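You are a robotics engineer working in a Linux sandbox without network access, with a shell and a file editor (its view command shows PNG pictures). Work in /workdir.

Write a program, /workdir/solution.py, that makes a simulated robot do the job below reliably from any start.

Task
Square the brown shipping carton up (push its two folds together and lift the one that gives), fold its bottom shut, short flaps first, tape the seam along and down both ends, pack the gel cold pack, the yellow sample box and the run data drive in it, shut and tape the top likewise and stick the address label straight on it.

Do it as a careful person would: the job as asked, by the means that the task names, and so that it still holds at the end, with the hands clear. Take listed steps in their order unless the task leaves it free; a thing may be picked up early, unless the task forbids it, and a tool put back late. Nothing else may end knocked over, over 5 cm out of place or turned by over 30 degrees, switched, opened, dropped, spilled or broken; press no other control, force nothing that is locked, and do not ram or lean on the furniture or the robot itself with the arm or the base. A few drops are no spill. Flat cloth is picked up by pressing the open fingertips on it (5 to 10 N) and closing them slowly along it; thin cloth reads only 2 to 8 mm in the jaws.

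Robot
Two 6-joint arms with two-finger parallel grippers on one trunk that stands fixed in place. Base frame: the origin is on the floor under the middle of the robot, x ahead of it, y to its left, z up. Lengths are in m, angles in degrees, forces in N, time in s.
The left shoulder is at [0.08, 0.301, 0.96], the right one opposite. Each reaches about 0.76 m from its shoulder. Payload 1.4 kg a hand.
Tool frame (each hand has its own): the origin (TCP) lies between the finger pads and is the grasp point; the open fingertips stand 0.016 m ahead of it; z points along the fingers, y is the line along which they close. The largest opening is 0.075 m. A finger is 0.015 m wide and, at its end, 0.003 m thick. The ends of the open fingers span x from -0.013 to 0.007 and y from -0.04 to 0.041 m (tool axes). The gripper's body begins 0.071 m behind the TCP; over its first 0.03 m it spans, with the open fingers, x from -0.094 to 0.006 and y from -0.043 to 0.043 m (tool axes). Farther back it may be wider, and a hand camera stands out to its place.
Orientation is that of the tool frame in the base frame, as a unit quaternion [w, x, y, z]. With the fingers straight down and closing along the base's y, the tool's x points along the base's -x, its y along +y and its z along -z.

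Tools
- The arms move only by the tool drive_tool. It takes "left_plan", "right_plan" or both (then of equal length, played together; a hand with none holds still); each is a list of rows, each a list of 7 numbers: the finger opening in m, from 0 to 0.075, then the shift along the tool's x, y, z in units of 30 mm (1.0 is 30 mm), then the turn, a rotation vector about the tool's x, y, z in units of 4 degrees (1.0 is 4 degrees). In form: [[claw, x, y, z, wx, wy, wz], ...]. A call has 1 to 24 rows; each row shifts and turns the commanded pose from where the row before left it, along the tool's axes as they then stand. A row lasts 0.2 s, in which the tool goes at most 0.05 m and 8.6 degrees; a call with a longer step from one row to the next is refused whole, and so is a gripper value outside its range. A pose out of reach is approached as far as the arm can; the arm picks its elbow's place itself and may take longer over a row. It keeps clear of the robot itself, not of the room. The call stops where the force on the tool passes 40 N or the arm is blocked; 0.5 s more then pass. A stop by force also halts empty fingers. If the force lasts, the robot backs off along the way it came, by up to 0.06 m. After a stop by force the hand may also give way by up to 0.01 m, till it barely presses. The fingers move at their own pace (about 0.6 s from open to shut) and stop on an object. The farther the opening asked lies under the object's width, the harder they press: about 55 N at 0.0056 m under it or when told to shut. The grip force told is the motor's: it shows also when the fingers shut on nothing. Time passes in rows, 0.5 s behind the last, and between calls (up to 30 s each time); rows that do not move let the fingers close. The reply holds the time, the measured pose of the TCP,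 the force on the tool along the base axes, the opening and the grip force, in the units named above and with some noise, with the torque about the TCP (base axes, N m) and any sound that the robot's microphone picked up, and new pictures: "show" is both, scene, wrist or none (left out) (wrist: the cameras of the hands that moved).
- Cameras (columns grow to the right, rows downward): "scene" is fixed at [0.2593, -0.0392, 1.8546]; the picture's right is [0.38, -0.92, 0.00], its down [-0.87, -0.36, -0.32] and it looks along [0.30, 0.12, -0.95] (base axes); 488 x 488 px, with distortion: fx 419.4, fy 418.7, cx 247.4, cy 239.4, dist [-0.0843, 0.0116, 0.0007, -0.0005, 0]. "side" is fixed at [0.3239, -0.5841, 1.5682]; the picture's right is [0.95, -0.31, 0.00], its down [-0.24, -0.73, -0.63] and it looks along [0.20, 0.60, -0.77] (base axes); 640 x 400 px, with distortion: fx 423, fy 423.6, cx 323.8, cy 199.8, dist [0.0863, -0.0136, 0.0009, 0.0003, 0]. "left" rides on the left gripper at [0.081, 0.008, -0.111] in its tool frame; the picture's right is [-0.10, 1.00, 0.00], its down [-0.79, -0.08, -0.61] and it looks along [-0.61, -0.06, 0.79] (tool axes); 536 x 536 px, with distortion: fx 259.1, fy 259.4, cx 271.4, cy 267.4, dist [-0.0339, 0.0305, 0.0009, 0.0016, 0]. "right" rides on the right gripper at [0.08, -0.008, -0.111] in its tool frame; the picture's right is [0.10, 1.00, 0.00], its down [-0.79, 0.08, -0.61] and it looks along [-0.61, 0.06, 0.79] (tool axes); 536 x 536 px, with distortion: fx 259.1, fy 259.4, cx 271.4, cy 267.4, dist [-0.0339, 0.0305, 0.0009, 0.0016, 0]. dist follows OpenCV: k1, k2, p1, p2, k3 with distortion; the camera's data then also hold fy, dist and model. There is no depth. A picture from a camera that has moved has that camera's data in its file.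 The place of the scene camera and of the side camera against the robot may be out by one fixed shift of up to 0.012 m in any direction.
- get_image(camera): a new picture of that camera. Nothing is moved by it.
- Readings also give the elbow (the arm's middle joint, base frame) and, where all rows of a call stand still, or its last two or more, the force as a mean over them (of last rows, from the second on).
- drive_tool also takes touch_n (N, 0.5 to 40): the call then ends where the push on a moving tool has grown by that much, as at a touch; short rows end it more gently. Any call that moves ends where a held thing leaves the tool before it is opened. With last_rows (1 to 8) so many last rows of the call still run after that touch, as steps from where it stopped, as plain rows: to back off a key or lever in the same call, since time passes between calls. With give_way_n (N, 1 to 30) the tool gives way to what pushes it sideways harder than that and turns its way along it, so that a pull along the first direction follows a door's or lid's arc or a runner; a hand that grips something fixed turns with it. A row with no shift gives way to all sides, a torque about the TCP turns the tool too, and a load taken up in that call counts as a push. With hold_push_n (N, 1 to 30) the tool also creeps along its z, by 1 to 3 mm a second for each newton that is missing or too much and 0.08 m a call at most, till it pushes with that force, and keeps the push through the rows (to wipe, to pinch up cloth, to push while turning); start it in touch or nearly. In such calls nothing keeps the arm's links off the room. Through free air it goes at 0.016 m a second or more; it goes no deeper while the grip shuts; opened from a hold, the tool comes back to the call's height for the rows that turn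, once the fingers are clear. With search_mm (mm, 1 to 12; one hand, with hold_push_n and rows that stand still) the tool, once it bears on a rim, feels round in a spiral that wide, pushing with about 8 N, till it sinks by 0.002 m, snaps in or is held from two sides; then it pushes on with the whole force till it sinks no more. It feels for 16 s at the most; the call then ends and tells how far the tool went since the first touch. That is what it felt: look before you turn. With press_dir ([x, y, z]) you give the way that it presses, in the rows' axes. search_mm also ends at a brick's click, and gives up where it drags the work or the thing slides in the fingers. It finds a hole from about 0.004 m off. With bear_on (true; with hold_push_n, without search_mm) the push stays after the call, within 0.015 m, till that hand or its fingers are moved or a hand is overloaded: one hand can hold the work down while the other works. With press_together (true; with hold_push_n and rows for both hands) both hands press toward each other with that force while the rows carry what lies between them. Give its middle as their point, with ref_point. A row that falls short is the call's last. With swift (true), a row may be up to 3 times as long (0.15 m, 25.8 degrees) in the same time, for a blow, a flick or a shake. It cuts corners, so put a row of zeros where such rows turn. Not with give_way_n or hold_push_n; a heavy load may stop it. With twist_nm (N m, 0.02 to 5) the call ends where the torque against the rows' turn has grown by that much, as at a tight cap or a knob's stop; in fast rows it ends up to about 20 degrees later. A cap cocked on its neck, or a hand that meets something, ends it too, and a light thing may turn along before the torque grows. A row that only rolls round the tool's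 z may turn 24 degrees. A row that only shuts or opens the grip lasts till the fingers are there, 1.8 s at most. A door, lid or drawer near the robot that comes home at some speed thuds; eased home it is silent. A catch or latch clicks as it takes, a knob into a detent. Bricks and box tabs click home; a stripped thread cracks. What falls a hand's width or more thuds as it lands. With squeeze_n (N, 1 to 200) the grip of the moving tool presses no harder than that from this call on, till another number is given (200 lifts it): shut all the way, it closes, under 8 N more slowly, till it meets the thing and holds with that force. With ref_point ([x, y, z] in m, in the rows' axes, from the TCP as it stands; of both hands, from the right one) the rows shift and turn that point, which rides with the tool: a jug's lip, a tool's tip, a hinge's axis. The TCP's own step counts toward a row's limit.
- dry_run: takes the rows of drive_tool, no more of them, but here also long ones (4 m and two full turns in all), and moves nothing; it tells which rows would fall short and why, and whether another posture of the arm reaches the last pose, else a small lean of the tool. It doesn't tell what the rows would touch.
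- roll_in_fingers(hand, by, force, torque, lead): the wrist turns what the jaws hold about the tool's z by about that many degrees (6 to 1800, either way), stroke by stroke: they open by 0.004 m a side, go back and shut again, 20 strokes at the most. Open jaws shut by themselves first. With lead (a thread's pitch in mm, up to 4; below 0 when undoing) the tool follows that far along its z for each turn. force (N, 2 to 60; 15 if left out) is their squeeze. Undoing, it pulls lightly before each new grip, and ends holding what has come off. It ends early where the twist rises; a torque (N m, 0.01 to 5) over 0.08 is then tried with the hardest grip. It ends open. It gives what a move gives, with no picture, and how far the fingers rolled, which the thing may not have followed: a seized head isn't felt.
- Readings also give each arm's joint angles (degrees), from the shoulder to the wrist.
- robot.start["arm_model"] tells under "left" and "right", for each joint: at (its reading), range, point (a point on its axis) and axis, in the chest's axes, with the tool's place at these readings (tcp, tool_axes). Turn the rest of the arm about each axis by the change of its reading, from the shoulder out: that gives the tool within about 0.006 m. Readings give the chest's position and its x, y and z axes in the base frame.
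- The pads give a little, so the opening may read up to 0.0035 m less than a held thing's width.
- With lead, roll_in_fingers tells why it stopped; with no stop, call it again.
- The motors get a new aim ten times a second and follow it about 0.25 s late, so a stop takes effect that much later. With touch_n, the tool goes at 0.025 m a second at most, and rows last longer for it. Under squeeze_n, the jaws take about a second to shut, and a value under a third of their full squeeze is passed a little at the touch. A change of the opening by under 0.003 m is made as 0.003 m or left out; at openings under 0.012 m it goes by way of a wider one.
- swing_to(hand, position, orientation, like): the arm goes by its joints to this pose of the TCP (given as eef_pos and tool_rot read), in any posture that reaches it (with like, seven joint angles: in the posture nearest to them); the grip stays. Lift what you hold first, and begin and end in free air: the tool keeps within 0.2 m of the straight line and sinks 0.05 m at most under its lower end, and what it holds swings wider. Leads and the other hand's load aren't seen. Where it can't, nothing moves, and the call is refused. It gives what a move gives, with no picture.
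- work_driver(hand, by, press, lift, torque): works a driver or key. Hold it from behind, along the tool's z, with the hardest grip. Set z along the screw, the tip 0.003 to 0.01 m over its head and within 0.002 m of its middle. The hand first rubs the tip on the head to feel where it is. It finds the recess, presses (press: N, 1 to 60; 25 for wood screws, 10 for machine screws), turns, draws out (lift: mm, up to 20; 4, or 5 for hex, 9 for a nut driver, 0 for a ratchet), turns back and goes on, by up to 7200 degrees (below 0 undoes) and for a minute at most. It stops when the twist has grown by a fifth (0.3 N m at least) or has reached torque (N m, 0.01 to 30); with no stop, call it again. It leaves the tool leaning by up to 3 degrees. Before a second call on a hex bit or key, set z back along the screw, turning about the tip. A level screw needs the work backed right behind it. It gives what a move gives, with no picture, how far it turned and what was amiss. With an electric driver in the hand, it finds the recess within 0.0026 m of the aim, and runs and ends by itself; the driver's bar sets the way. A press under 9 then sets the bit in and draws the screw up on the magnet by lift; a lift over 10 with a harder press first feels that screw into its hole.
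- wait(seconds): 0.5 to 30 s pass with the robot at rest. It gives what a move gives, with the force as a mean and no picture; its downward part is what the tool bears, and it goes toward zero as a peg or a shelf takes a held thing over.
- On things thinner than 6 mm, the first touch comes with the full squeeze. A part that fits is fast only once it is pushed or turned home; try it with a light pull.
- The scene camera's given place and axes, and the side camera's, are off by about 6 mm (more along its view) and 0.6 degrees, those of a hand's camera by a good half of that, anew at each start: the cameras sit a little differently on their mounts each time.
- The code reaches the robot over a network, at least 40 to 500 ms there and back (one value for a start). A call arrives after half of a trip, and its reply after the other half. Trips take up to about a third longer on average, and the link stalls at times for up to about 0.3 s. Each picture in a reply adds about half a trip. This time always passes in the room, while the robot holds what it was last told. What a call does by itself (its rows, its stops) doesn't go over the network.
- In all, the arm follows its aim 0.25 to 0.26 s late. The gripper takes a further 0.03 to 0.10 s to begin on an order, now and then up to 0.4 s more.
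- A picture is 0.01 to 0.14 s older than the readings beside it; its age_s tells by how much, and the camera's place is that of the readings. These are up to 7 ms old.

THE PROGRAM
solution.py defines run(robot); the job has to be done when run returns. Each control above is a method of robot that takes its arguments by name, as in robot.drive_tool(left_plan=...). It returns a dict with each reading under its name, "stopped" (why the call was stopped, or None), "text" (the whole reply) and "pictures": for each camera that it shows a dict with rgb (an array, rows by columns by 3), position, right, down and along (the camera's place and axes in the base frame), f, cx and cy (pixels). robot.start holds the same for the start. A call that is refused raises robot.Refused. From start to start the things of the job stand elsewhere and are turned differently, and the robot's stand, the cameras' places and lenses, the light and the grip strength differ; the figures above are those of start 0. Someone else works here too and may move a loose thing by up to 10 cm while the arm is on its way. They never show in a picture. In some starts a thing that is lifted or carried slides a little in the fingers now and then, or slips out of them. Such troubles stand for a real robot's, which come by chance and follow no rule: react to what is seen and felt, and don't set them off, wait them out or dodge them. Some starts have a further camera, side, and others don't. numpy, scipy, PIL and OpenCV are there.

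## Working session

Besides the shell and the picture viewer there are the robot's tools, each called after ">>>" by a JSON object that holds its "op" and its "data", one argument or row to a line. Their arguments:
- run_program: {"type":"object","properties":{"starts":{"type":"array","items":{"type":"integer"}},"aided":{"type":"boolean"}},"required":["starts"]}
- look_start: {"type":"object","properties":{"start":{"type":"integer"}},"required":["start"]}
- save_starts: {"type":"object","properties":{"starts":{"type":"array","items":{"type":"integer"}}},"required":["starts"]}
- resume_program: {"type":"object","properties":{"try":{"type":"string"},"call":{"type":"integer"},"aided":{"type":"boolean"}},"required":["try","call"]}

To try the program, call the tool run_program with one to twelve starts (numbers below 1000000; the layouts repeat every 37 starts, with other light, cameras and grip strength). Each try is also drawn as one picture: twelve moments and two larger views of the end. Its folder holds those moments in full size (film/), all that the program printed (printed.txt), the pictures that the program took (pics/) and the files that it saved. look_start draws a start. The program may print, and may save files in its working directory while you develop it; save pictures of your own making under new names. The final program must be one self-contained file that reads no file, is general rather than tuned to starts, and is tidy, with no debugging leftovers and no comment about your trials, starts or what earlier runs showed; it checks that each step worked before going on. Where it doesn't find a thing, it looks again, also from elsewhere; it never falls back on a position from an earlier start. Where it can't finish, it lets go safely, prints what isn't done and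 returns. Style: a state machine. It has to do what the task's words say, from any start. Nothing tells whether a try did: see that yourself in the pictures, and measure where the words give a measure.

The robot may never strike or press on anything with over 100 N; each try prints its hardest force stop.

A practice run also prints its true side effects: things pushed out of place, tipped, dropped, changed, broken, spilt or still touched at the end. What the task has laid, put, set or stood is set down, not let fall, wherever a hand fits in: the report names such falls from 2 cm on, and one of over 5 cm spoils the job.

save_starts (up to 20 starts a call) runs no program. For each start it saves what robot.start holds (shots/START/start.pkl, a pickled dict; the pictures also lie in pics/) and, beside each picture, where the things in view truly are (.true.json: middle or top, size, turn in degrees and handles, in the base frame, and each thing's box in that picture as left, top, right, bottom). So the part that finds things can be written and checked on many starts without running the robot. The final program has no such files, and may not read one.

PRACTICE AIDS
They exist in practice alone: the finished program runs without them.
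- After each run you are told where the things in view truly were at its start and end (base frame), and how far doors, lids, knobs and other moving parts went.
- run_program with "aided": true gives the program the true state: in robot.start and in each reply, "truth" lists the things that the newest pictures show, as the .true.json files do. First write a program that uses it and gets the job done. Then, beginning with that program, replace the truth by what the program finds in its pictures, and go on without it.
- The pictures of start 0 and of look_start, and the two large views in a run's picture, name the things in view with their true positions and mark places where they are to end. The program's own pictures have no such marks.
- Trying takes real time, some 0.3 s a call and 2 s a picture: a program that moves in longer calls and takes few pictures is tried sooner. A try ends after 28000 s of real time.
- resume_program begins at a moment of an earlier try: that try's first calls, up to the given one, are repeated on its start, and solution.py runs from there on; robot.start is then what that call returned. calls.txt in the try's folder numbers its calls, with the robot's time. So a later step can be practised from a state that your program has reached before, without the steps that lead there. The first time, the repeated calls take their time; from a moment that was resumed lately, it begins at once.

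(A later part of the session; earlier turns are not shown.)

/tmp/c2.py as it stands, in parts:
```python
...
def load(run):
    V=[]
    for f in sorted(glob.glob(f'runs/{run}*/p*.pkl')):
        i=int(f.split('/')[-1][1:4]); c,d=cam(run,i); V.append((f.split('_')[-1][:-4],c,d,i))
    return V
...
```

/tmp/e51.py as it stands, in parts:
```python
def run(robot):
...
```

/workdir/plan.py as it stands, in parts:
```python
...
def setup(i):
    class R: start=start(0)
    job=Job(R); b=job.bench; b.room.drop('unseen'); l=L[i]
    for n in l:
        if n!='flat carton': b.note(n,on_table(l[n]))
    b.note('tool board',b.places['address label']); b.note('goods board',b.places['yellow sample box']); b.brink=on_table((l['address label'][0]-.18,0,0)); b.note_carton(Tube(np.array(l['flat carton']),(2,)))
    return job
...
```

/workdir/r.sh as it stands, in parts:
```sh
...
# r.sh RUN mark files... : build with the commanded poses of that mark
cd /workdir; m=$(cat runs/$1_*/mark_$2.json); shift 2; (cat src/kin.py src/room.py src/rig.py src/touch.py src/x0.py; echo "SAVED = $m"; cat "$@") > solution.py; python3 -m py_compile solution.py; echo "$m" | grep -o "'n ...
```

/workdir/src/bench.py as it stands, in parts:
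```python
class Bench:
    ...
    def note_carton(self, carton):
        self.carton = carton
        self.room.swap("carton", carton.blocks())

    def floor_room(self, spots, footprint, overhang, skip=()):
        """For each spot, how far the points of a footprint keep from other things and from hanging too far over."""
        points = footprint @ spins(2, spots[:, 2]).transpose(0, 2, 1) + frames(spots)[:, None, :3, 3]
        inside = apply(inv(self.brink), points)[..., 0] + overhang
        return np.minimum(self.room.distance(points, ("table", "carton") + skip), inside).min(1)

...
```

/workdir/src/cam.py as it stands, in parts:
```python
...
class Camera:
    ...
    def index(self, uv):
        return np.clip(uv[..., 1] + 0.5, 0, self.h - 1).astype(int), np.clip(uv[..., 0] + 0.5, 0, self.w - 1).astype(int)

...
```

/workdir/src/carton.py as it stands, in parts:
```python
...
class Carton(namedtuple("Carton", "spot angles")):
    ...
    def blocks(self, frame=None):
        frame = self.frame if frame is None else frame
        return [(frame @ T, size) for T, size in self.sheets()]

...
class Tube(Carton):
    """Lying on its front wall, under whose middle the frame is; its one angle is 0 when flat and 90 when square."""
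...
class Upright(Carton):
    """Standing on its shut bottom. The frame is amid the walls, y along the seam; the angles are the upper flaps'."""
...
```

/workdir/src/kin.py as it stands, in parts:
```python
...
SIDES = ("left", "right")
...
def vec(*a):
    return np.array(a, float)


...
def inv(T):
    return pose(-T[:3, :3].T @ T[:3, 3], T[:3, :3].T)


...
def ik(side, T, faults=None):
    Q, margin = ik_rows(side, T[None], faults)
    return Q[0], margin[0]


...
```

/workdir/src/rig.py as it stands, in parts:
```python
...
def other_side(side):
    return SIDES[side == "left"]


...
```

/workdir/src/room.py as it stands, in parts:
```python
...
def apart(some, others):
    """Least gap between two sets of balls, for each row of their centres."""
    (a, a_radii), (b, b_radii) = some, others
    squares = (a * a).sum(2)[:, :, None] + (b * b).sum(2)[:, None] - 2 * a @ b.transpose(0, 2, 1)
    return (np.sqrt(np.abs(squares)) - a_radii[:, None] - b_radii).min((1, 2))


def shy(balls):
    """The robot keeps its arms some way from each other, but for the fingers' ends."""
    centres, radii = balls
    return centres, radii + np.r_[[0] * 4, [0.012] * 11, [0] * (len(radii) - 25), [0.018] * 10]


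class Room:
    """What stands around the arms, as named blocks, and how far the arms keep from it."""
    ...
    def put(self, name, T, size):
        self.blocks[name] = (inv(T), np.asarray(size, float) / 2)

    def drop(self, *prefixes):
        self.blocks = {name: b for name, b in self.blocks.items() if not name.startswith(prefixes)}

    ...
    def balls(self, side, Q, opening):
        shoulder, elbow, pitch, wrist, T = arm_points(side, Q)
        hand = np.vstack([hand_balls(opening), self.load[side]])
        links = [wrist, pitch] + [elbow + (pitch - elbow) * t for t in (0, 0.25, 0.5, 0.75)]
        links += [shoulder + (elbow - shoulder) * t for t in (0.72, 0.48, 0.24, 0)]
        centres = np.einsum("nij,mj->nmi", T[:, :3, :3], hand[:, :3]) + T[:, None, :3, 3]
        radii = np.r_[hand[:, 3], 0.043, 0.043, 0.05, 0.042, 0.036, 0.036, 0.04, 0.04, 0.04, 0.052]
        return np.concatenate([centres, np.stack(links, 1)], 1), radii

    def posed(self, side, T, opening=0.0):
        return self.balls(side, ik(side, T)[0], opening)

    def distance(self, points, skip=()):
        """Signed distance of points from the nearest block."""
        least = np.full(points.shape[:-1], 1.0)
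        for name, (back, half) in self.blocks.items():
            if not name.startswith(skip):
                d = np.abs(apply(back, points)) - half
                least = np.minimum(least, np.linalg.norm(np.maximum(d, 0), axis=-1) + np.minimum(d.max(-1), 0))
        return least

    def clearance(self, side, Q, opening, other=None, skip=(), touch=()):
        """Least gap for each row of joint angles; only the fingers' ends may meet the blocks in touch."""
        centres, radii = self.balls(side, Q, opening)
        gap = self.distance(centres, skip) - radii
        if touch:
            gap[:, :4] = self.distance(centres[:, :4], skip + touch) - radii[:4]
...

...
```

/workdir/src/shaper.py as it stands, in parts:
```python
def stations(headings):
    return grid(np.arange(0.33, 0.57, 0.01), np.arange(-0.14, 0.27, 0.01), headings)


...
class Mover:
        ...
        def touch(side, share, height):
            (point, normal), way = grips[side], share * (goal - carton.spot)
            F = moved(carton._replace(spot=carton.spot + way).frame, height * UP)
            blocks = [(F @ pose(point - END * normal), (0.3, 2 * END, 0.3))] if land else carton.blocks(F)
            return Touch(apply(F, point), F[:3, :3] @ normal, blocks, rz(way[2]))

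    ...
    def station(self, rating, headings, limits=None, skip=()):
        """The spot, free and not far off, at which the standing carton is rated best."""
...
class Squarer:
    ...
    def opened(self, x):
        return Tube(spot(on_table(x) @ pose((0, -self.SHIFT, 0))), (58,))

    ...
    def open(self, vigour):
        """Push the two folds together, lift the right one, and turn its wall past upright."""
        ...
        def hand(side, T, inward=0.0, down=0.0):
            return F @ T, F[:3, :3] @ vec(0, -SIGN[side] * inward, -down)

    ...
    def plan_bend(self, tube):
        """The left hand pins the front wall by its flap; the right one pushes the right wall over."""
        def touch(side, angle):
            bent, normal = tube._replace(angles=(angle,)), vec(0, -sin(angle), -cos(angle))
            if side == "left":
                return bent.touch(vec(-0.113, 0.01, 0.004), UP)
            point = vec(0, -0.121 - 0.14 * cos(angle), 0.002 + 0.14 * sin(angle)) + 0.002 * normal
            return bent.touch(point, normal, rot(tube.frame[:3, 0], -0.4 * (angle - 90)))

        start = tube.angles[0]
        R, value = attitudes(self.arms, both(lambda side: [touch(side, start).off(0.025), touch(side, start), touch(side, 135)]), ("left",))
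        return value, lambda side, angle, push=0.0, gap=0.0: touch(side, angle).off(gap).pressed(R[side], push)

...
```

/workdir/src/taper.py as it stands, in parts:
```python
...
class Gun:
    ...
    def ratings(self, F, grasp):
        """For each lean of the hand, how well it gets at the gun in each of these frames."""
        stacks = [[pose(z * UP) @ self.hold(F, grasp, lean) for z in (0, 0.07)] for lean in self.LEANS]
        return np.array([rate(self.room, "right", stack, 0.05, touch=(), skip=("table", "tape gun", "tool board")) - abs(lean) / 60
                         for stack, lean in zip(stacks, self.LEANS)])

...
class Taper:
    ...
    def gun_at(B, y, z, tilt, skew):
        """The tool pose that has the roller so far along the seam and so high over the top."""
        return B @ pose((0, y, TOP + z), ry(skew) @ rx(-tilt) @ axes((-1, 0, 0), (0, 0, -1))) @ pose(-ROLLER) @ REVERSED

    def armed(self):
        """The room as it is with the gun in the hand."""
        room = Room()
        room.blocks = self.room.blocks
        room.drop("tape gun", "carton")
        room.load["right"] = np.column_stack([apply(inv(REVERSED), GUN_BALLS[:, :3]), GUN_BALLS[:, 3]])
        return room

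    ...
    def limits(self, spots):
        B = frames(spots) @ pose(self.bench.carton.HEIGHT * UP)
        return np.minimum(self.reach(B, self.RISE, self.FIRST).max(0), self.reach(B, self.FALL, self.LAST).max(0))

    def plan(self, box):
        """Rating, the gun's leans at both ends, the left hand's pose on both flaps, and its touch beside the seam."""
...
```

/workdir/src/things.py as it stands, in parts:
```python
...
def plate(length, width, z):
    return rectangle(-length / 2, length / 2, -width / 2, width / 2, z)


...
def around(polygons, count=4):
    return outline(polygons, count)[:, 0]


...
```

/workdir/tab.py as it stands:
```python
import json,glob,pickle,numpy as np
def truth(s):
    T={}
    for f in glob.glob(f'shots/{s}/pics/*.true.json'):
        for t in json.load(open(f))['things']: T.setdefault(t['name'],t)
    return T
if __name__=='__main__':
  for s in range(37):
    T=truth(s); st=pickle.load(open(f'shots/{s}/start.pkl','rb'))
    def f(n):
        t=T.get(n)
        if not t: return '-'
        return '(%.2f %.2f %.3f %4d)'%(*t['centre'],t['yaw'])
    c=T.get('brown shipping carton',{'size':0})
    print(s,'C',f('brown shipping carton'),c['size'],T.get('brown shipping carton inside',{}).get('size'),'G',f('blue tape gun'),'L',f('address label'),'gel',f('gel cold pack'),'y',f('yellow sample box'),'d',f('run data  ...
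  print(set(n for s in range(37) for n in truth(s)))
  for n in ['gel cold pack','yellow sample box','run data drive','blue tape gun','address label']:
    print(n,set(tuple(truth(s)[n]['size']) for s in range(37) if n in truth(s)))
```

```bash
cd /workdir && python3 - <<'E'
s=open('src/room.py').read()
a=s.index("        least = np.full(points.shape[:-1], 1.0)"); b=s.index("    def clearance")
s=s[:a]+'''        columns = np.ascontiguousarray(points.reshape(-1, 3).T, np.float32)
        least = np.ones(columns.shape[1], np.float32)
        for name, (back, half) in self.blocks.items():
            if not name.startswith(skip):
                d = np.abs(back[:, :3] @ columns + back[:, 3:]) - half
                least = np.minimum(least, np.sqrt((np.maximum(d, 0) ** 2).sum(0)) + np.minimum(d.max(0), 0))
        return least.reshape(points.shape[:-1])

'''+s[b:]
s=s.replace("(inv(T), np.asarray(size, float) / 2)","(np.float32(inv(T)[:3]), np.float32(size)[:, None] / 2)")
s=s.replace('''np.einsum("nij,mj->nmi", T[:, :3, :3], hand[:, :3])''','''hand[:, :3] @ T[:, :3, :3].transpose(0, 2, 1)''')
s=s.replace('''    (a, a_radii), (b, b_radii) = some, others
''','''    a, a_radii, b, b_radii = map(np.float32, (*some, *others))
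''').replace("(np.sqrt(np.abs(squares)) - a_radii[:, None] - b_radii)","(np.sqrt(np.abs(squares)) - (a_radii[:, None] + b_radii))")
open('src/room.py','w').write(s)
E
cat >> lib.py <<'E'
def why(room,side,T,op=0,other=None,skip=(),touch=('carton','table')):
    q,m=ik(side,T); c,r=room.balls(side,q,op); N=['tip']*2+['fin']*2+['fb']*4+['body']*4+['motor','cam','brk']+['load']*len(room.load[side])+['wrist','pitch','elbow','fore','fore','fore','up','up','up','sh']; o=[]
    for n in room.blocks:
        if n.startswith(skip): continue
        R=Room(); R.blocks={n:room.blocks[n]}; g=(R.distance(c[0])-r)[:-1]
        if n.startswith(touch): g[:4]=1
        o.append((round(float(g.min()),3),n,N[g.argmin()]))
    o.append((round(float(apart((c[:,:-10],r[:-10]),(c[:,-3:],r[-3:]+.02))[0]),3),'own'))
    if other is not None: o.append((round(float(apart(shy((c,r)),shy(other))[0]),3),'other'))
    return q.round(),round(m),sorted(o)[:2]
E
cat > /tmp/p1.py <<'E'
exec(open('/workdir/plan.py').read().split('def one')[0])
import cProfile,pstats
for i in (22,23):
    job=setup(i); b=job.bench; sq=job.squarer; spots=stations(range(-24,25,4)); v=sq.ratings(spots); print(i,v.max(),spots[v>.7].min(0),spots[v>.7].max(0))
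    x=spots[np.argmax(v-np.abs(spots[:,2])/100)]; t=sq.opened(x); val,hand=sq.plan_bend(t); b.note_carton(t); print(x,val)
    for k in SIDES: print(why(b.room,k,hand(k,58)[0],0,b.room.posed(other_side(k),hand(other_side(k),58)[0])))
b.room.drop('leaflet')
for x in (.36,.39,.42,.45): print(x,[[round(float(sq.plan_bend(Tube(vec(x,y,w),(58,)))[0]),1) for w in (-20,0,20)] for y in (-.05,.08)])
job=setup(22); b=job.bench; b.note_carton(Upright(vec(.4,.1,35),(0,70,0,70))); spots=stations(range(42,82,3)); t=job.taper
free=b.floor_room(spots,around(plate(0.185,0.255,0),6),.035,('tape',))/.015; spots=spots[free>.3]; v=t.limits(spots); x=spots[v.argmax()]; print(x,v.max()); B=Upright(x,0).frame
print(why(t.armed(),'right',t.gun_at(B,*t.RISE[0],-7,0),skip=('table',)),why(t.armed(),'right',t.gun_at(B,*t.FALL[2],54,12)),t.plan(Upright(x,0))[0])
cProfile.run("job.mover.station(lambda x:t.plan(Upright(x,0))[0],range(42,82,3),t.limits)",'/tmp/prof'); pstats.Stats('/tmp/prof').sort_stats('tottime').print_stats(5)
E
export OMP_NUM_THREADS=1; python3 /tmp/p1.py | grep -v '^$' | cut -c1-250
```

```text
22 1.0 [  0.33   0.25 -12.  ] [ 0.41  0.26 16.  ]
[0.34 0.26 0.  ] -1.5525481864809987
(array([ 12.,  36., 159., -33.,  42.,  54.]), 16, [(-0.018, 'carton 1', 'body'), (-0.015, 'stand', 'cam')])
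(array([  6.,  23., 139., -16.,  21.,   7.]), 19, [(0.029, 'carton 3', 'fb'), (0.031, 'carton 2', 'fb')])
23 1.0 [  0.33   0.08 -16.  ] [ 0.42  0.12 12.  ]
[0.33 0.09 0.  ] -1.5525481864809987
(array([ 50.,  43., 146., -52.,  63.,  95.]), 23, [(-0.019, 'stand', 'brk'), (-0.018, 'carton 1', 'body')])
(array([-29.,  28., 124.,  56.,  21., -75.]), 19, [(0.02, 'stand', 'cam'), (0.027, 'carton 3', 'fb')])
0.36 [[-0.8, -1.6, -1.6], [-1.0, -1.6, -0.7]]
0.39 [[-0.7, -0.9, -1.6], [-0.7, -0.7, -0.7]]
0.42 [[-0.2, -0.5, -0.8], [-0.2, -0.5, -0.1]]
0.45 [[0.3, -0.2, 0.3], [0.3, -0.2, 0.6]]
[ 0.44  0.08 42.  ] 0.95
(array([ 16.,  30., 113., -53.,  64.,   7.]), 35, [(0.035, 'tool board 0', 'load'), (0.038, 'leaflet 0', 'load')]) (array([ 82.,  56.,  70., -21., 129., -44.]), 49, [(0.034, 'table', 'load'), (0.05, 'stand', 'cam')]) -2.3414473488580683
Sun Jan  3 23:34:52 2027    /tmp/prof
         861794 function calls in 1.814 seconds
   Ordered by: internal time
   List reduced from 179 to 5 due to restriction <5>
   ncalls  tottime  percall  cumtime  percall filename:lineno(function)
     1963    0.596    0.000    0.769    0.000 room.py:57(distance)
    72412    0.209    0.000    0.209    0.000 {method 'reduce' of 'numpy.ufunc' objects}
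     1173    0.113    0.000    0.199    0.000 kin.py:160(ik_rows)
     1269    0.084    0.000    0.145    0.000 room.py:12(apart)
     1173    0.077    0.000    0.168    0.000 kin.py:140(arm_points)
```

```bash
cd /workdir && python3 - <<'E'
s=open('src/shaper.py').read()
s=s.replace('touch(side, 135)]), ("left",))','touch(side, 135)]))').replace("vec(-0.113, 0.01, 0.004)","vec(-0.117, 0.0, 0.004)")
open('src/shaper.py','w').write(s)
E
cat > /tmp/p1.py <<'E'
exec(open('/workdir/plan.py').read().split('def one')[0])
job=setup(23); b=job.bench; sq=job.squarer
b.room.drop('leaflet')
for x in (.36,.39,.42,.45):
    print(x,[[round(float(sq.plan_bend(Tube(vec(x,y,w),(58,)))[0]),1) for w in (-20,0,20)] for y in (-.05,.08)])
    t=Tube(vec(x,0,0),(58,)); val,hand=sq.plan_bend(t); b.note_carton(t); T=hand('left',58)[0]; print(T[:3,2],why(b.room,'left',T,0,b.room.posed('right',hand('right',135)[0])))
job=setup(22); b=job.bench; b.note_carton(Upright(vec(.4,.1,35),(0,70,0,70))); spots=stations(range(57,88,3)); t=job.taper
free=b.floor_room(spots,around(plate(0.185,0.255,0),6),.035,('tape',))/.015; spots=spots[free>.3]; v=t.limits(spots); spots=spots[v>.2]; print(len(spots))
r=np.array([t.plan(Upright(x,0))[0] for x in spots]); 
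for i in np.argsort(-r)[:5]: print(spots[i],r[i],job.folder.plan(Upright(spots[i],(0,70,0,70)),LONG)[0])
E
export OMP_NUM_THREADS=1; python3 /tmp/p1.py | grep -v '^$' | cut -c1-250
```

```text
0.36 [[-0.7, -1.0, -0.7], [-0.7, -1.0, -0.3]]
[ 0.295  0.174 -0.94 ] (array([ 70.,  44., 100.,  39., 110., -19.]), 49, [(-0.016, 'stand', 'body'), (-0.011, 'carton 2', 'motor')])
0.39 [[-0.6, -0.9, -0.3], [-0.2, -0.9, -0.3]]
[ 0.462  0.447 -0.766] (array([ 71.,  62.,  76.,  62., 126.,   1.]), 26, [(-0.017, 'stand', 'wrist'), (0.011, 'carton 2', 'wrist')])
0.42 [[0.2, 0.1, 0.1], [0.2, 0.1, 0.1]]
[ 0.553 -0.328 -0.766] (array([ 64.,  32., 134., -21., 111., -33.]), 41, [(0.004, 'stand', 'motor'), (0.012, 'carton 2', 'body')])
0.45 [[0.7, 0.3, 0.5], [0.7, 0.3, 0.6]]
[ 0.629 -0.133 -0.766] (array([ 64.,  39., 121.,  -7., 120., -35.]), 54, [(0.005, 'stand', 'wrist'), (0.027, 'carton 2', 'body')])
98
[ 0.41  0.06 66.  ] -0.32795779407024384 1.0
[ 0.4   0.06 69.  ] -0.5859836935997009 1.0
[ 0.41  0.07 66.  ] -0.7709596306085587 1.0
[ 0.42  0.07 63.  ] -1.0682785883545876 1.0
[ 0.4   0.06 66.  ] -1.0996310263872147 1.0
```

```bash
cd /workdir && ls && wc -l src/*.py
```

```text
__pycache__
b.sh
crop.py
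d.sh
l.sh
lay.py
layouts.pkl
lib.py
m.sh
mock.py
mont.py
old
ortho.py
pics
plan.py
r.sh
runs
shots
solution.py
src
start0
tab.py
v
  123 src/bench.py
   86 src/cam.py
   89 src/carton.py
   72 src/dev.py
   89 src/eyes.py
   87 src/job.py
  191 src/kin.py
  230 src/rig.py
  110 src/room.py
  115 src/see.py
  243 src/shaper.py
  188 src/taper.py
   92 src/things.py
  105 src/touch.py
   29 src/x1.py
 1849 total
```

```bash
cd /workdir && cat src/kin.py src/cam.py src/room.py
```

```text
import math
from collections import Counter, namedtuple

import numpy as np
import cv2
from scipy.spatial.transform import Rotation

SIDES = ("left", "right")
SIGN = {"left": 1.0, "right": -1.0}
UP = np.array([0.0, 0.0, 1.0])
Q_LOW = np.array([-148.0, -88.0, 2.0, -88.0, 2.0, -118.0])
Q_HIGH = np.array([173.0, 118.0, 175.0, 88.0, 178.0, 118.0])
STIFFNESS = np.array([80.0, 80.0, 80.0, 10.0, 10.0, 10.0])
STICTION = np.array([0.22, 0.6, 0.5, 0.55, 0.3, 0.3])
TIP = np.array([0.0, 0.0, 0.016])
WRIST_TO_TCP = np.array([0.044, 0.0, 0.1663])
TABLE = 0.74

# How far each arm's base (shift, turn) and joint zeros lie from what its readings assume; measured at the start.
FAULTS = {side: np.zeros(12) for side in SIDES}
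AS_READ = np.zeros(12)


def vec(*a):
    return np.array(a, float)


def unit(v):
    v = np.asarray(v, float)
    return v / np.linalg.norm(v)


def rot(axis, deg):
    return Rotation.from_rotvec(unit(axis) * math.radians(deg)).as_matrix()


def rx(deg):
    c, s = math.cos(math.radians(deg)), math.sin(math.radians(deg))
    return np.array([[1, 0, 0], [0, c, -s], [0, s, c]])


def ry(deg):
    c, s = math.cos(math.radians(deg)), math.sin(math.radians(deg))
    return np.array([[c, 0, s], [0, 1, 0], [-s, 0, c]])


def rz(deg):
    c, s = math.cos(math.radians(deg)), math.sin(math.radians(deg))
    return np.array([[c, -s, 0], [s, c, 0], [0, 0, 1]])


def rotvec(R):
    return Rotation.from_matrix(R).as_rotvec()


def from_rotvec(v):
    return Rotation.from_rotvec(v).as_matrix()


def angle_of(R):
    return math.degrees(math.acos(max(-1.0, min(1.0, (np.trace(R) - 1) / 2))))


def wrap(deg, period=360.0):
    return (deg + period / 2) % period - period / 2


def pose(p, R=None):
    T = np.eye(4)
    T[:3, 3] = p
    if R is not None:
        T[:3, :3] = R
    return T


def inv(T):
    return pose(-T[:3, :3].T @ T[:3, 3], T[:3, :3].T)


def apply(T, p):
    return np.asarray(p, float) @ T[:3, :3].T + T[:3, 3]


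def axes(z, x):
    """Orientation with this z axis and an x axis as near as may be to the given one."""
    z = unit(z)
    x = unit(np.asarray(x, float) - z * np.dot(x, z))
    return np.column_stack([x, np.cross(z, x), z])


def moved(T, shift):
    return pose(T[:3, 3] + np.asarray(shift, float), T[:3, :3])


def nudge(x):
    return pose(x[:3], from_rotvec(np.radians(x[3:6])))


def tip_at(p, R):
    """The tool pose that has the ends of the fingers at p."""
    return pose(np.asarray(p, float) - R @ TIP, R)


def aim(yaw, pitch, roll=0.0):
    """The tool's orientation: heading, lean of the fingers outward from straight down, and roll."""
    return rz(yaw) @ ry(180 - pitch) @ rz(roll)


def heading(v):
    return math.degrees(math.atan2(v[1], v[0]))


def sin(deg):
    return math.sin(math.radians(deg))


def cos(deg):
    return math.cos(math.radians(deg))


def blend(A, B, t):
    R = A[:3, :3] @ from_rotvec(rotvec(A[:3, :3].T @ B[:3, :3]) * t)
    return pose(A[:3, 3] * (1 - t) + B[:3, 3] * t, R)


def spins(axis, deg):
    """Rotation matrices about the x, y or z axis (0, 1, 2) for an array of angles."""
    c, s = np.cos(np.radians(deg)), np.sin(np.radians(deg))
    i, j = (axis + 1) % 3, (axis + 2) % 3
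    R = np.zeros((len(c), 3, 3))
    R[:, axis, axis], R[:, i, i], R[:, j, j], R[:, j, i], R[:, i, j] = 1, c, c, s, -s
    return R


def footing(side, faults):
    faults = FAULTS[side] if faults is None else faults
    return SIGN[side], moved(nudge(faults), (0.06, 0.3 * SIGN[side], 0.96)), faults[6:]


def arm_points(side, Q, faults=None):
    """Shoulder, elbow, wrist pitch joint, wrist centre and tool pose for rows of joint angles."""
    s, base, zero = footing(side, faults)
    Q = np.atleast_2d(Q) + zero
    Y = base[:3, :3] @ spins(2, -s * Q[:, 0])
    shoulder = base[:3, 3] + Y @ vec(0.02, 0, 0)
    elbow = shoulder + Y @ spins(1, Q[:, 1]) @ vec(0, 0, 0.264)
    pitch = elbow + Y @ spins(1, Q[:, 1] + Q[:, 2]) @ vec(-0.06, 0, 0.245)
    C = Y @ spins(1, Q[:, 1] + Q[:, 2] + Q[:, 3])
    wrist = pitch + C @ vec(0, 0, 0.074)
    T = np.tile(np.eye(4), (len(Q), 1, 1))
    T[:, :3, :3] = C @ spins(0, s * (90 - Q[:, 4])) @ spins(2, -s * Q[:, 5])
    T[:, :3, 3] = wrist + T[:, :3, :3] @ WRIST_TO_TCP
    return shoulder, elbow, pitch, wrist, T


def fk(side, q, faults=None):
    return arm_points(side, q, faults)[4][0]


def ik_rows(side, T, faults=None):
    """Joint angles for a stack of tool poses and their least distance from a limit (below 0: out of reach)."""
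    s, base, zero = footing(side, faults)
    T = inv(base) @ T
    w = T[:, :3, 3] - T[:, :3, :3] @ WRIST_TO_TCP
    yaw = np.degrees(np.arctan2(w[:, 1], w[:, 0]))
    M = spins(2, -yaw) @ T[:, :3, :3]
    c = wrap(np.degrees(np.arctan2(M[:, 0, 2], M[:, 2, 2])) - 135) + 135
    beta = np.degrees(np.arcsin(np.clip(-M[:, 1, 2], -1, 1)))
    gamma = np.degrees(np.arctan2(M[:, 1, 0], M[:, 1, 1]))
    r = np.hypot(w[:, 0], w[:, 1]) - 0.02 - 0.074 * np.sin(np.radians(c))
    h = w[:, 2] - 0.074 * np.cos(np.radians(c))
    upper, fore, kink = 0.264, math.hypot(0.06, 0.245), math.degrees(math.atan2(0.06, 0.245))
    d = np.hypot(r, h)
    bend = np.arccos(np.clip((d * d - upper ** 2 - fore ** 2) / (2 * upper * fore), -1, 1))
    a = np.degrees(np.arctan2(r, h) - np.arctan2(fore * np.sin(bend), upper + fore * np.cos(bend)))
    b = np.degrees(bend) + kink
    Q = np.column_stack([-s * yaw, a, b, c - a - b, 90 - s * beta, -s * gamma]) - zero
    reach = np.minimum((upper + fore - 0.004 - d) * 1000, (np.hypot(w[:, 0], w[:, 1]) - 0.06) * 400)
    return Q, np.minimum(np.minimum(Q - Q_LOW, Q_HIGH - Q).min(1), reach)


def ik(side, T, faults=None):
    Q, margin = ik_rows(side, T[None], faults)
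    return Q[0], margin[0]


def jacobian(side, q):
    """Shift (m) and turn (rad) of the tool per radian of each joint."""
    T = arm_points(side, np.vstack([q, q + 0.01 * np.eye(6)]))[4]
    D = T[1:, :3, :3] @ T[0, :3, :3].T
    return np.vstack([(T[1:, :3, 3] - T[0, :3, 3]).T, D[:, 2, 1], D[:, 0, 2], D[:, 1, 0]]) / math.radians(0.01)


# Each colour as ramps over hue, saturation and value: none, full from, full to, none.
ANY_HUE = (-2, -1, 361, 362)
COLOURS = {
    "card": ((19, 25, 44, 50), (0.19, 0.28, 2, 3), (0.08, 0.18, 2, 3)),
    "lit card": ((21, 27, 45, 52), (0.17, 0.26, 0.56, 0.66), (0.35, 0.62, 2, 3)),
    "orange": ((17, 24, 42, 48), (0.42, 0.6, 2, 3), (0.15, 0.3, 2, 3)),
    "yellow": ((37, 44, 64, 72), (0.18, 0.42, 2, 3), (0.15, 0.3, 2, 3)),
    "blue": ((192, 203, 228, 240), (0.22, 0.42, 2, 3), (0.1, 0.2, 2, 3)),
    "white": (ANY_HUE, (-1, 0, 0.18, 0.3), (0.45, 0.8, 2, 3)),
    "paper": (ANY_HUE, (-1, 0, 0.22, 0.32), (0.3, 0.6, 2, 3)),
    "grey": (ANY_HUE, (-1, 0, 0.24, 0.34), (0.14, 0.28, 0.74, 0.9)),
    "dark": (ANY_HUE, (-1, 0, 0.25, 0.4), (-1, 0, 0.25, 0.8)),
    "plain": (ANY_HUE, (-1, 0, 0.2, 0.3), (-1, 0, 2, 3)),
}


def likeness(rgb, colour):
    """How much each pixel looks like a named colour, from 0 to 1."""
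    hue, saturation, value = cv2.split(cv2.cvtColor(rgb.astype(np.float32) / 255, cv2.COLOR_RGB2HSV))
    channels = hue, saturation * 1.1 * value / (value + 0.1), value
    return np.prod([np.interp(c, ramp, (0, 1, 1, 0)) for c, ramp in zip(channels, COLOURS[colour])], 0)


class Camera:
    """A picture with its lens and its place in the base frame."""

    def __init__(self, pic, name=None, joints=None):
        self.name, self.joints, self.rgb = name, joints, np.asarray(pic["rgb"])
        self.h, self.w = self.rgb.shape[:2]
        u, _, vt = np.linalg.svd(np.column_stack([pic["right"], pic["down"], pic["along"]]).astype(float))
        self.T = self.given = pose(np.asarray(pic["position"], float), u @ vt)
        self.K = np.array([[pic["f"], 0, pic["cx"]], [0, pic.get("fy", pic["f"]), pic["cy"]], [0, 0, 1.0]])
        self.dist = np.asarray(pic.get("dist", np.zeros(5)), float)
        self.clear = np.ones((self.h, self.w), bool)
        self.maps = {}

    def place(self, mount, faults=None):
        """Where the camera truly is, by its seat on its mount and, on a hand, by the faults of the arm."""
        T = self.given @ nudge(mount)
        return fk(self.name, self.joints, faults) @ inv(fk(self.name, self.joints, AS_READ)) @ T if self.name in SIDES else T

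    def hide(self, centres, radii):
        """Mark the pixels in which these balls stand."""
        rays = self.rays(np.stack(np.meshgrid(np.arange(1.5, self.w, 4), np.arange(1.5, self.h, 4)), -1))
        to = centres - self.T[:3, 3]
        square = (to * to).sum(1) - radii ** 2
        covered = (rays @ to[square > 0].T > np.sqrt(square[square > 0])).any(-1)
        self.clear &= cv2.resize(covered.astype(np.uint8), (self.w, self.h)) == 0

    def like(self, colour):
        if colour not in self.maps:
            self.maps[colour] = cv2.GaussianBlur(likeness(self.rgb, colour), (0, 0), 0.8)
        return self.maps[colour]

    def index(self, uv):
        return np.clip(uv[..., 1] + 0.5, 0, self.h - 1).astype(int), np.clip(uv[..., 0] + 0.5, 0, self.w - 1).astype(int)

    def project(self, points, T=None):
        """Pixels of base-frame points, and which of them the picture shows."""
        p = apply(inv(self.T if T is None else T), points)
        z = np.maximum(p[..., 2], 1e-4)
        x, y = np.clip(p[..., 0] / z, -3, 3), np.clip(p[..., 1] / z, -3, 3)
        k1, k2, p1, p2, k3 = self.dist
        r2 = x * x + y * y
        gain = 1 + r2 * (k1 + r2 * (k2 + r2 * k3))
        u = self.K[0, 0] * (x * gain + 2 * p1 * x * y + p2 * (r2 + 2 * x * x)) + self.K[0, 2]
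        v = self.K[1, 1] * (y * gain + p1 * (r2 + 2 * y * y) + 2 * p2 * x * y) + self.K[1, 2]
        widest = 1.5 * (self.w ** 2 + self.h ** 2) / (2 * self.K[0, 0]) ** 2
        inside = (p[..., 2] > 0.01) & (r2 < widest) & (u >= 0) & (v >= 0) & (u <= self.w - 1) & (v <= self.h - 1)
        uv = np.clip(np.stack([u, v], -1), -3000, 3000)
        return uv, inside & self.clear[self.index(uv)]

    def rays(self, pixels):
        pixels = np.asarray(pixels, float)
        n = cv2.undistortPoints(pixels.reshape(-1, 1, 2), self.K, self.dist).reshape(pixels.shape)
        d = np.insert(n, 2, 1, axis=-1) @ self.T[:3, :3].T
        return d / np.linalg.norm(d, axis=-1, keepdims=True)

    def cover(self, polygons, T=None):
        """Which pixels these convex polygons fill."""
        mask = np.zeros((self.h, self.w), np.uint8)
        for corners in self.project(polygons, T)[0]:
            cv2.fillConvexPoly(mask, np.round(corners * 8).astype(np.int32), 1, shift=3)
        return mask > 0


def hand_balls(opening):
    """Balls (x, y, z, radius in the tool frame) that fill the gripper; the first four are the fingers' ends."""
    y = opening / 2
    pairs = [(-0.003, y + 0.002, 0.008, 0.008), (-0.010, y + 0.002, -0.015, 0.014), (-0.008, y, -0.048, 0.016),
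             (-0.042, y, -0.052, 0.018), (-0.018, 0.019, -0.090, 0.027), (-0.070, 0.019, -0.090, 0.027)]
    balls = [(x, s * side, z, r) for x, side, z, r in pairs for s in (1, -1)]
    return np.array(balls + [(-0.044, 0, -0.125, 0.036), (0.081, 0, -0.111, 0.022), (0.03, 0, -0.122, 0.014)])


def apart(some, others):
    """Least gap between two sets of balls, for each row of their centres."""
    a, a_radii, b, b_radii = map(np.float32, (*some, *others))
    squares = (a * a).sum(2)[:, :, None] + (b * b).sum(2)[:, None] - 2 * a @ b.transpose(0, 2, 1)
    return (np.sqrt(np.abs(squares)) - (a_radii[:, None] + b_radii)).min((1, 2))


def shy(balls):
    """The robot keeps its arms some way from each other, but for the fingers' ends."""
    centres, radii = balls
    return centres, radii + np.r_[[0] * 4, [0.012] * 11, [0] * (len(radii) - 25), [0.018] * 10]


class Room:
    """What stands around the arms, as named blocks, and how far the arms keep from it."""

    def __init__(self):
        self.blocks = {}
        self.put("stand", pose((0.04, 0, 0.815)), (0.29, 0.88, 0.08))
        self.put("pole", pose((-0.07, 0, 1.4)), (0.07, 0.07, 1.0))
        self.load = {side: np.zeros((0, 4)) for side in SIDES}

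    def put(self, name, T, size):
        self.blocks[name] = (np.float32(inv(T)[:3]), np.float32(size)[:, None] / 2)

    def drop(self, *prefixes):
        self.blocks = {name: b for name, b in self.blocks.items() if not name.startswith(prefixes)}

    def swap(self, prefix, blocks):
        self.drop(prefix)
        for i, (T, size) in enumerate(blocks):
            self.put("%s %d" % (prefix, i), T, size)

    def balls(self, side, Q, opening):
        shoulder, elbow, pitch, wrist, T = arm_points(side, Q)
        hand = np.vstack([hand_balls(opening), self.load[side]])
        links = [wrist, pitch] + [elbow + (pitch - elbow) * t for t in (0, 0.25, 0.5, 0.75)]
        links += [shoulder + (elbow - shoulder) * t for t in (0.72, 0.48, 0.24, 0)]
        centres = hand[:, :3] @ T[:, :3, :3].transpose(0, 2, 1) + T[:, None, :3, 3]
        radii = np.r_[hand[:, 3], 0.043, 0.043, 0.05, 0.042, 0.036, 0.036, 0.04, 0.04, 0.04, 0.052]
        return np.concatenate([centres, np.stack(links, 1)], 1), radii

    def posed(self, side, T, opening=0.0):
        return self.balls(side, ik(side, T)[0], opening)

    def distance(self, points, skip=()):
        """Signed distance of points from the nearest block."""
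        columns = np.ascontiguousarray(points.reshape(-1, 3).T, np.float32)
        least = np.ones(columns.shape[1], np.float32)
        for name, (back, half) in self.blocks.items():
            if not name.startswith(skip):
                d = np.abs(back[:, :3] @ columns + back[:, 3:]) - half
                least = np.minimum(least, np.sqrt((np.maximum(d, 0) ** 2).sum(0)) + np.minimum(d.max(0), 0))
        return least.reshape(points.shape[:-1])

    def clearance(self, side, Q, opening, other=None, skip=(), touch=()):
        """Least gap for each row of joint angles; only the fingers' ends may meet the blocks in touch."""
        centres, radii = self.balls(side, Q, opening)
        gap = self.distance(centres, skip) - radii
        if touch:
            gap[:, :4] = self.distance(centres[:, :4], skip + touch) - radii[:4]
        gap = np.minimum(gap[:, :-1].min(1), apart((centres[:, :-10], radii[:-10]), (centres[:, -3:], radii[-3:] + 0.02)))
        return gap if other is None else np.minimum(gap, apart(shy((centres, radii)), shy(other)))

    def route(self, side, start, goal, opening, other):
        """Joint angles to pass through from start to goal, clear of the room and of the other arm."""
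        ends = np.maximum(self.clearance(side, np.array([start, goal]), opening, other), -0.02) - 0.004

        def cost(nodes):
            Q = np.vstack([np.linspace(a, b, int(np.abs(b - a).max() / 2.5) + 2) for a, b in zip(nodes, nodes[1:])])
            gone = np.r_[0, np.cumsum(np.linalg.norm(np.diff(arm_points(side, Q)[4][:, :3, 3], axis=0), axis=1))]
            outreach = arm_points(side, Q * vec(0, 1, 1, 1, 1, 1), AS_READ)[3][:, 0] - 0.06
            wanted = np.minimum(0.035, np.minimum(ends[0] + 0.2 * gone, ends[1] + 0.2 * (gone[-1] - gone)))
            short = max(0.0, (wanted - self.clearance(side, Q, opening, other)).max(),
                        min(0.06, outreach[0]) - outreach.min() - 0.005)
            turn = sum(np.abs(b - a).max() for a, b in zip(nodes, nodes[1:]))
            return gone[-1] + turn / 300 + (1 + 100 * short if short else 0), short

        def raised(q, by):
            return np.clip(q - by * vec(0, 1, 0.35, -0.6, 0, 0), Q_LOW + 3, Q_HIGH - 3)

        best = [start, goal]
        least, short = cost(best)
        if not short:
            return best
        random = np.random.default_rng(0)
        for n in range(260):
            if n < 16:
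                middle = [raised(start, (0, 12, 25, 45)[n % 4]), raised(goal, (0, 12, 25, 45)[n // 4])]
            else:
                around = best[1:-1] if n % 2 and len(best) > 2 else [raised(start, 25), raised(goal, 25)]
                spread = random.choice([6, 15, 30])
                middle = [np.clip(q + random.normal(0, spread, 6), Q_LOW + 3, Q_HIGH - 3) for q in around]
            value, lack = cost([start, *middle, goal])
            if value < least:
                best, least, short = [start, *middle, goal], value, lack
            if not short and n >= 15:
                break
        return best if short < 0.015 else None
```

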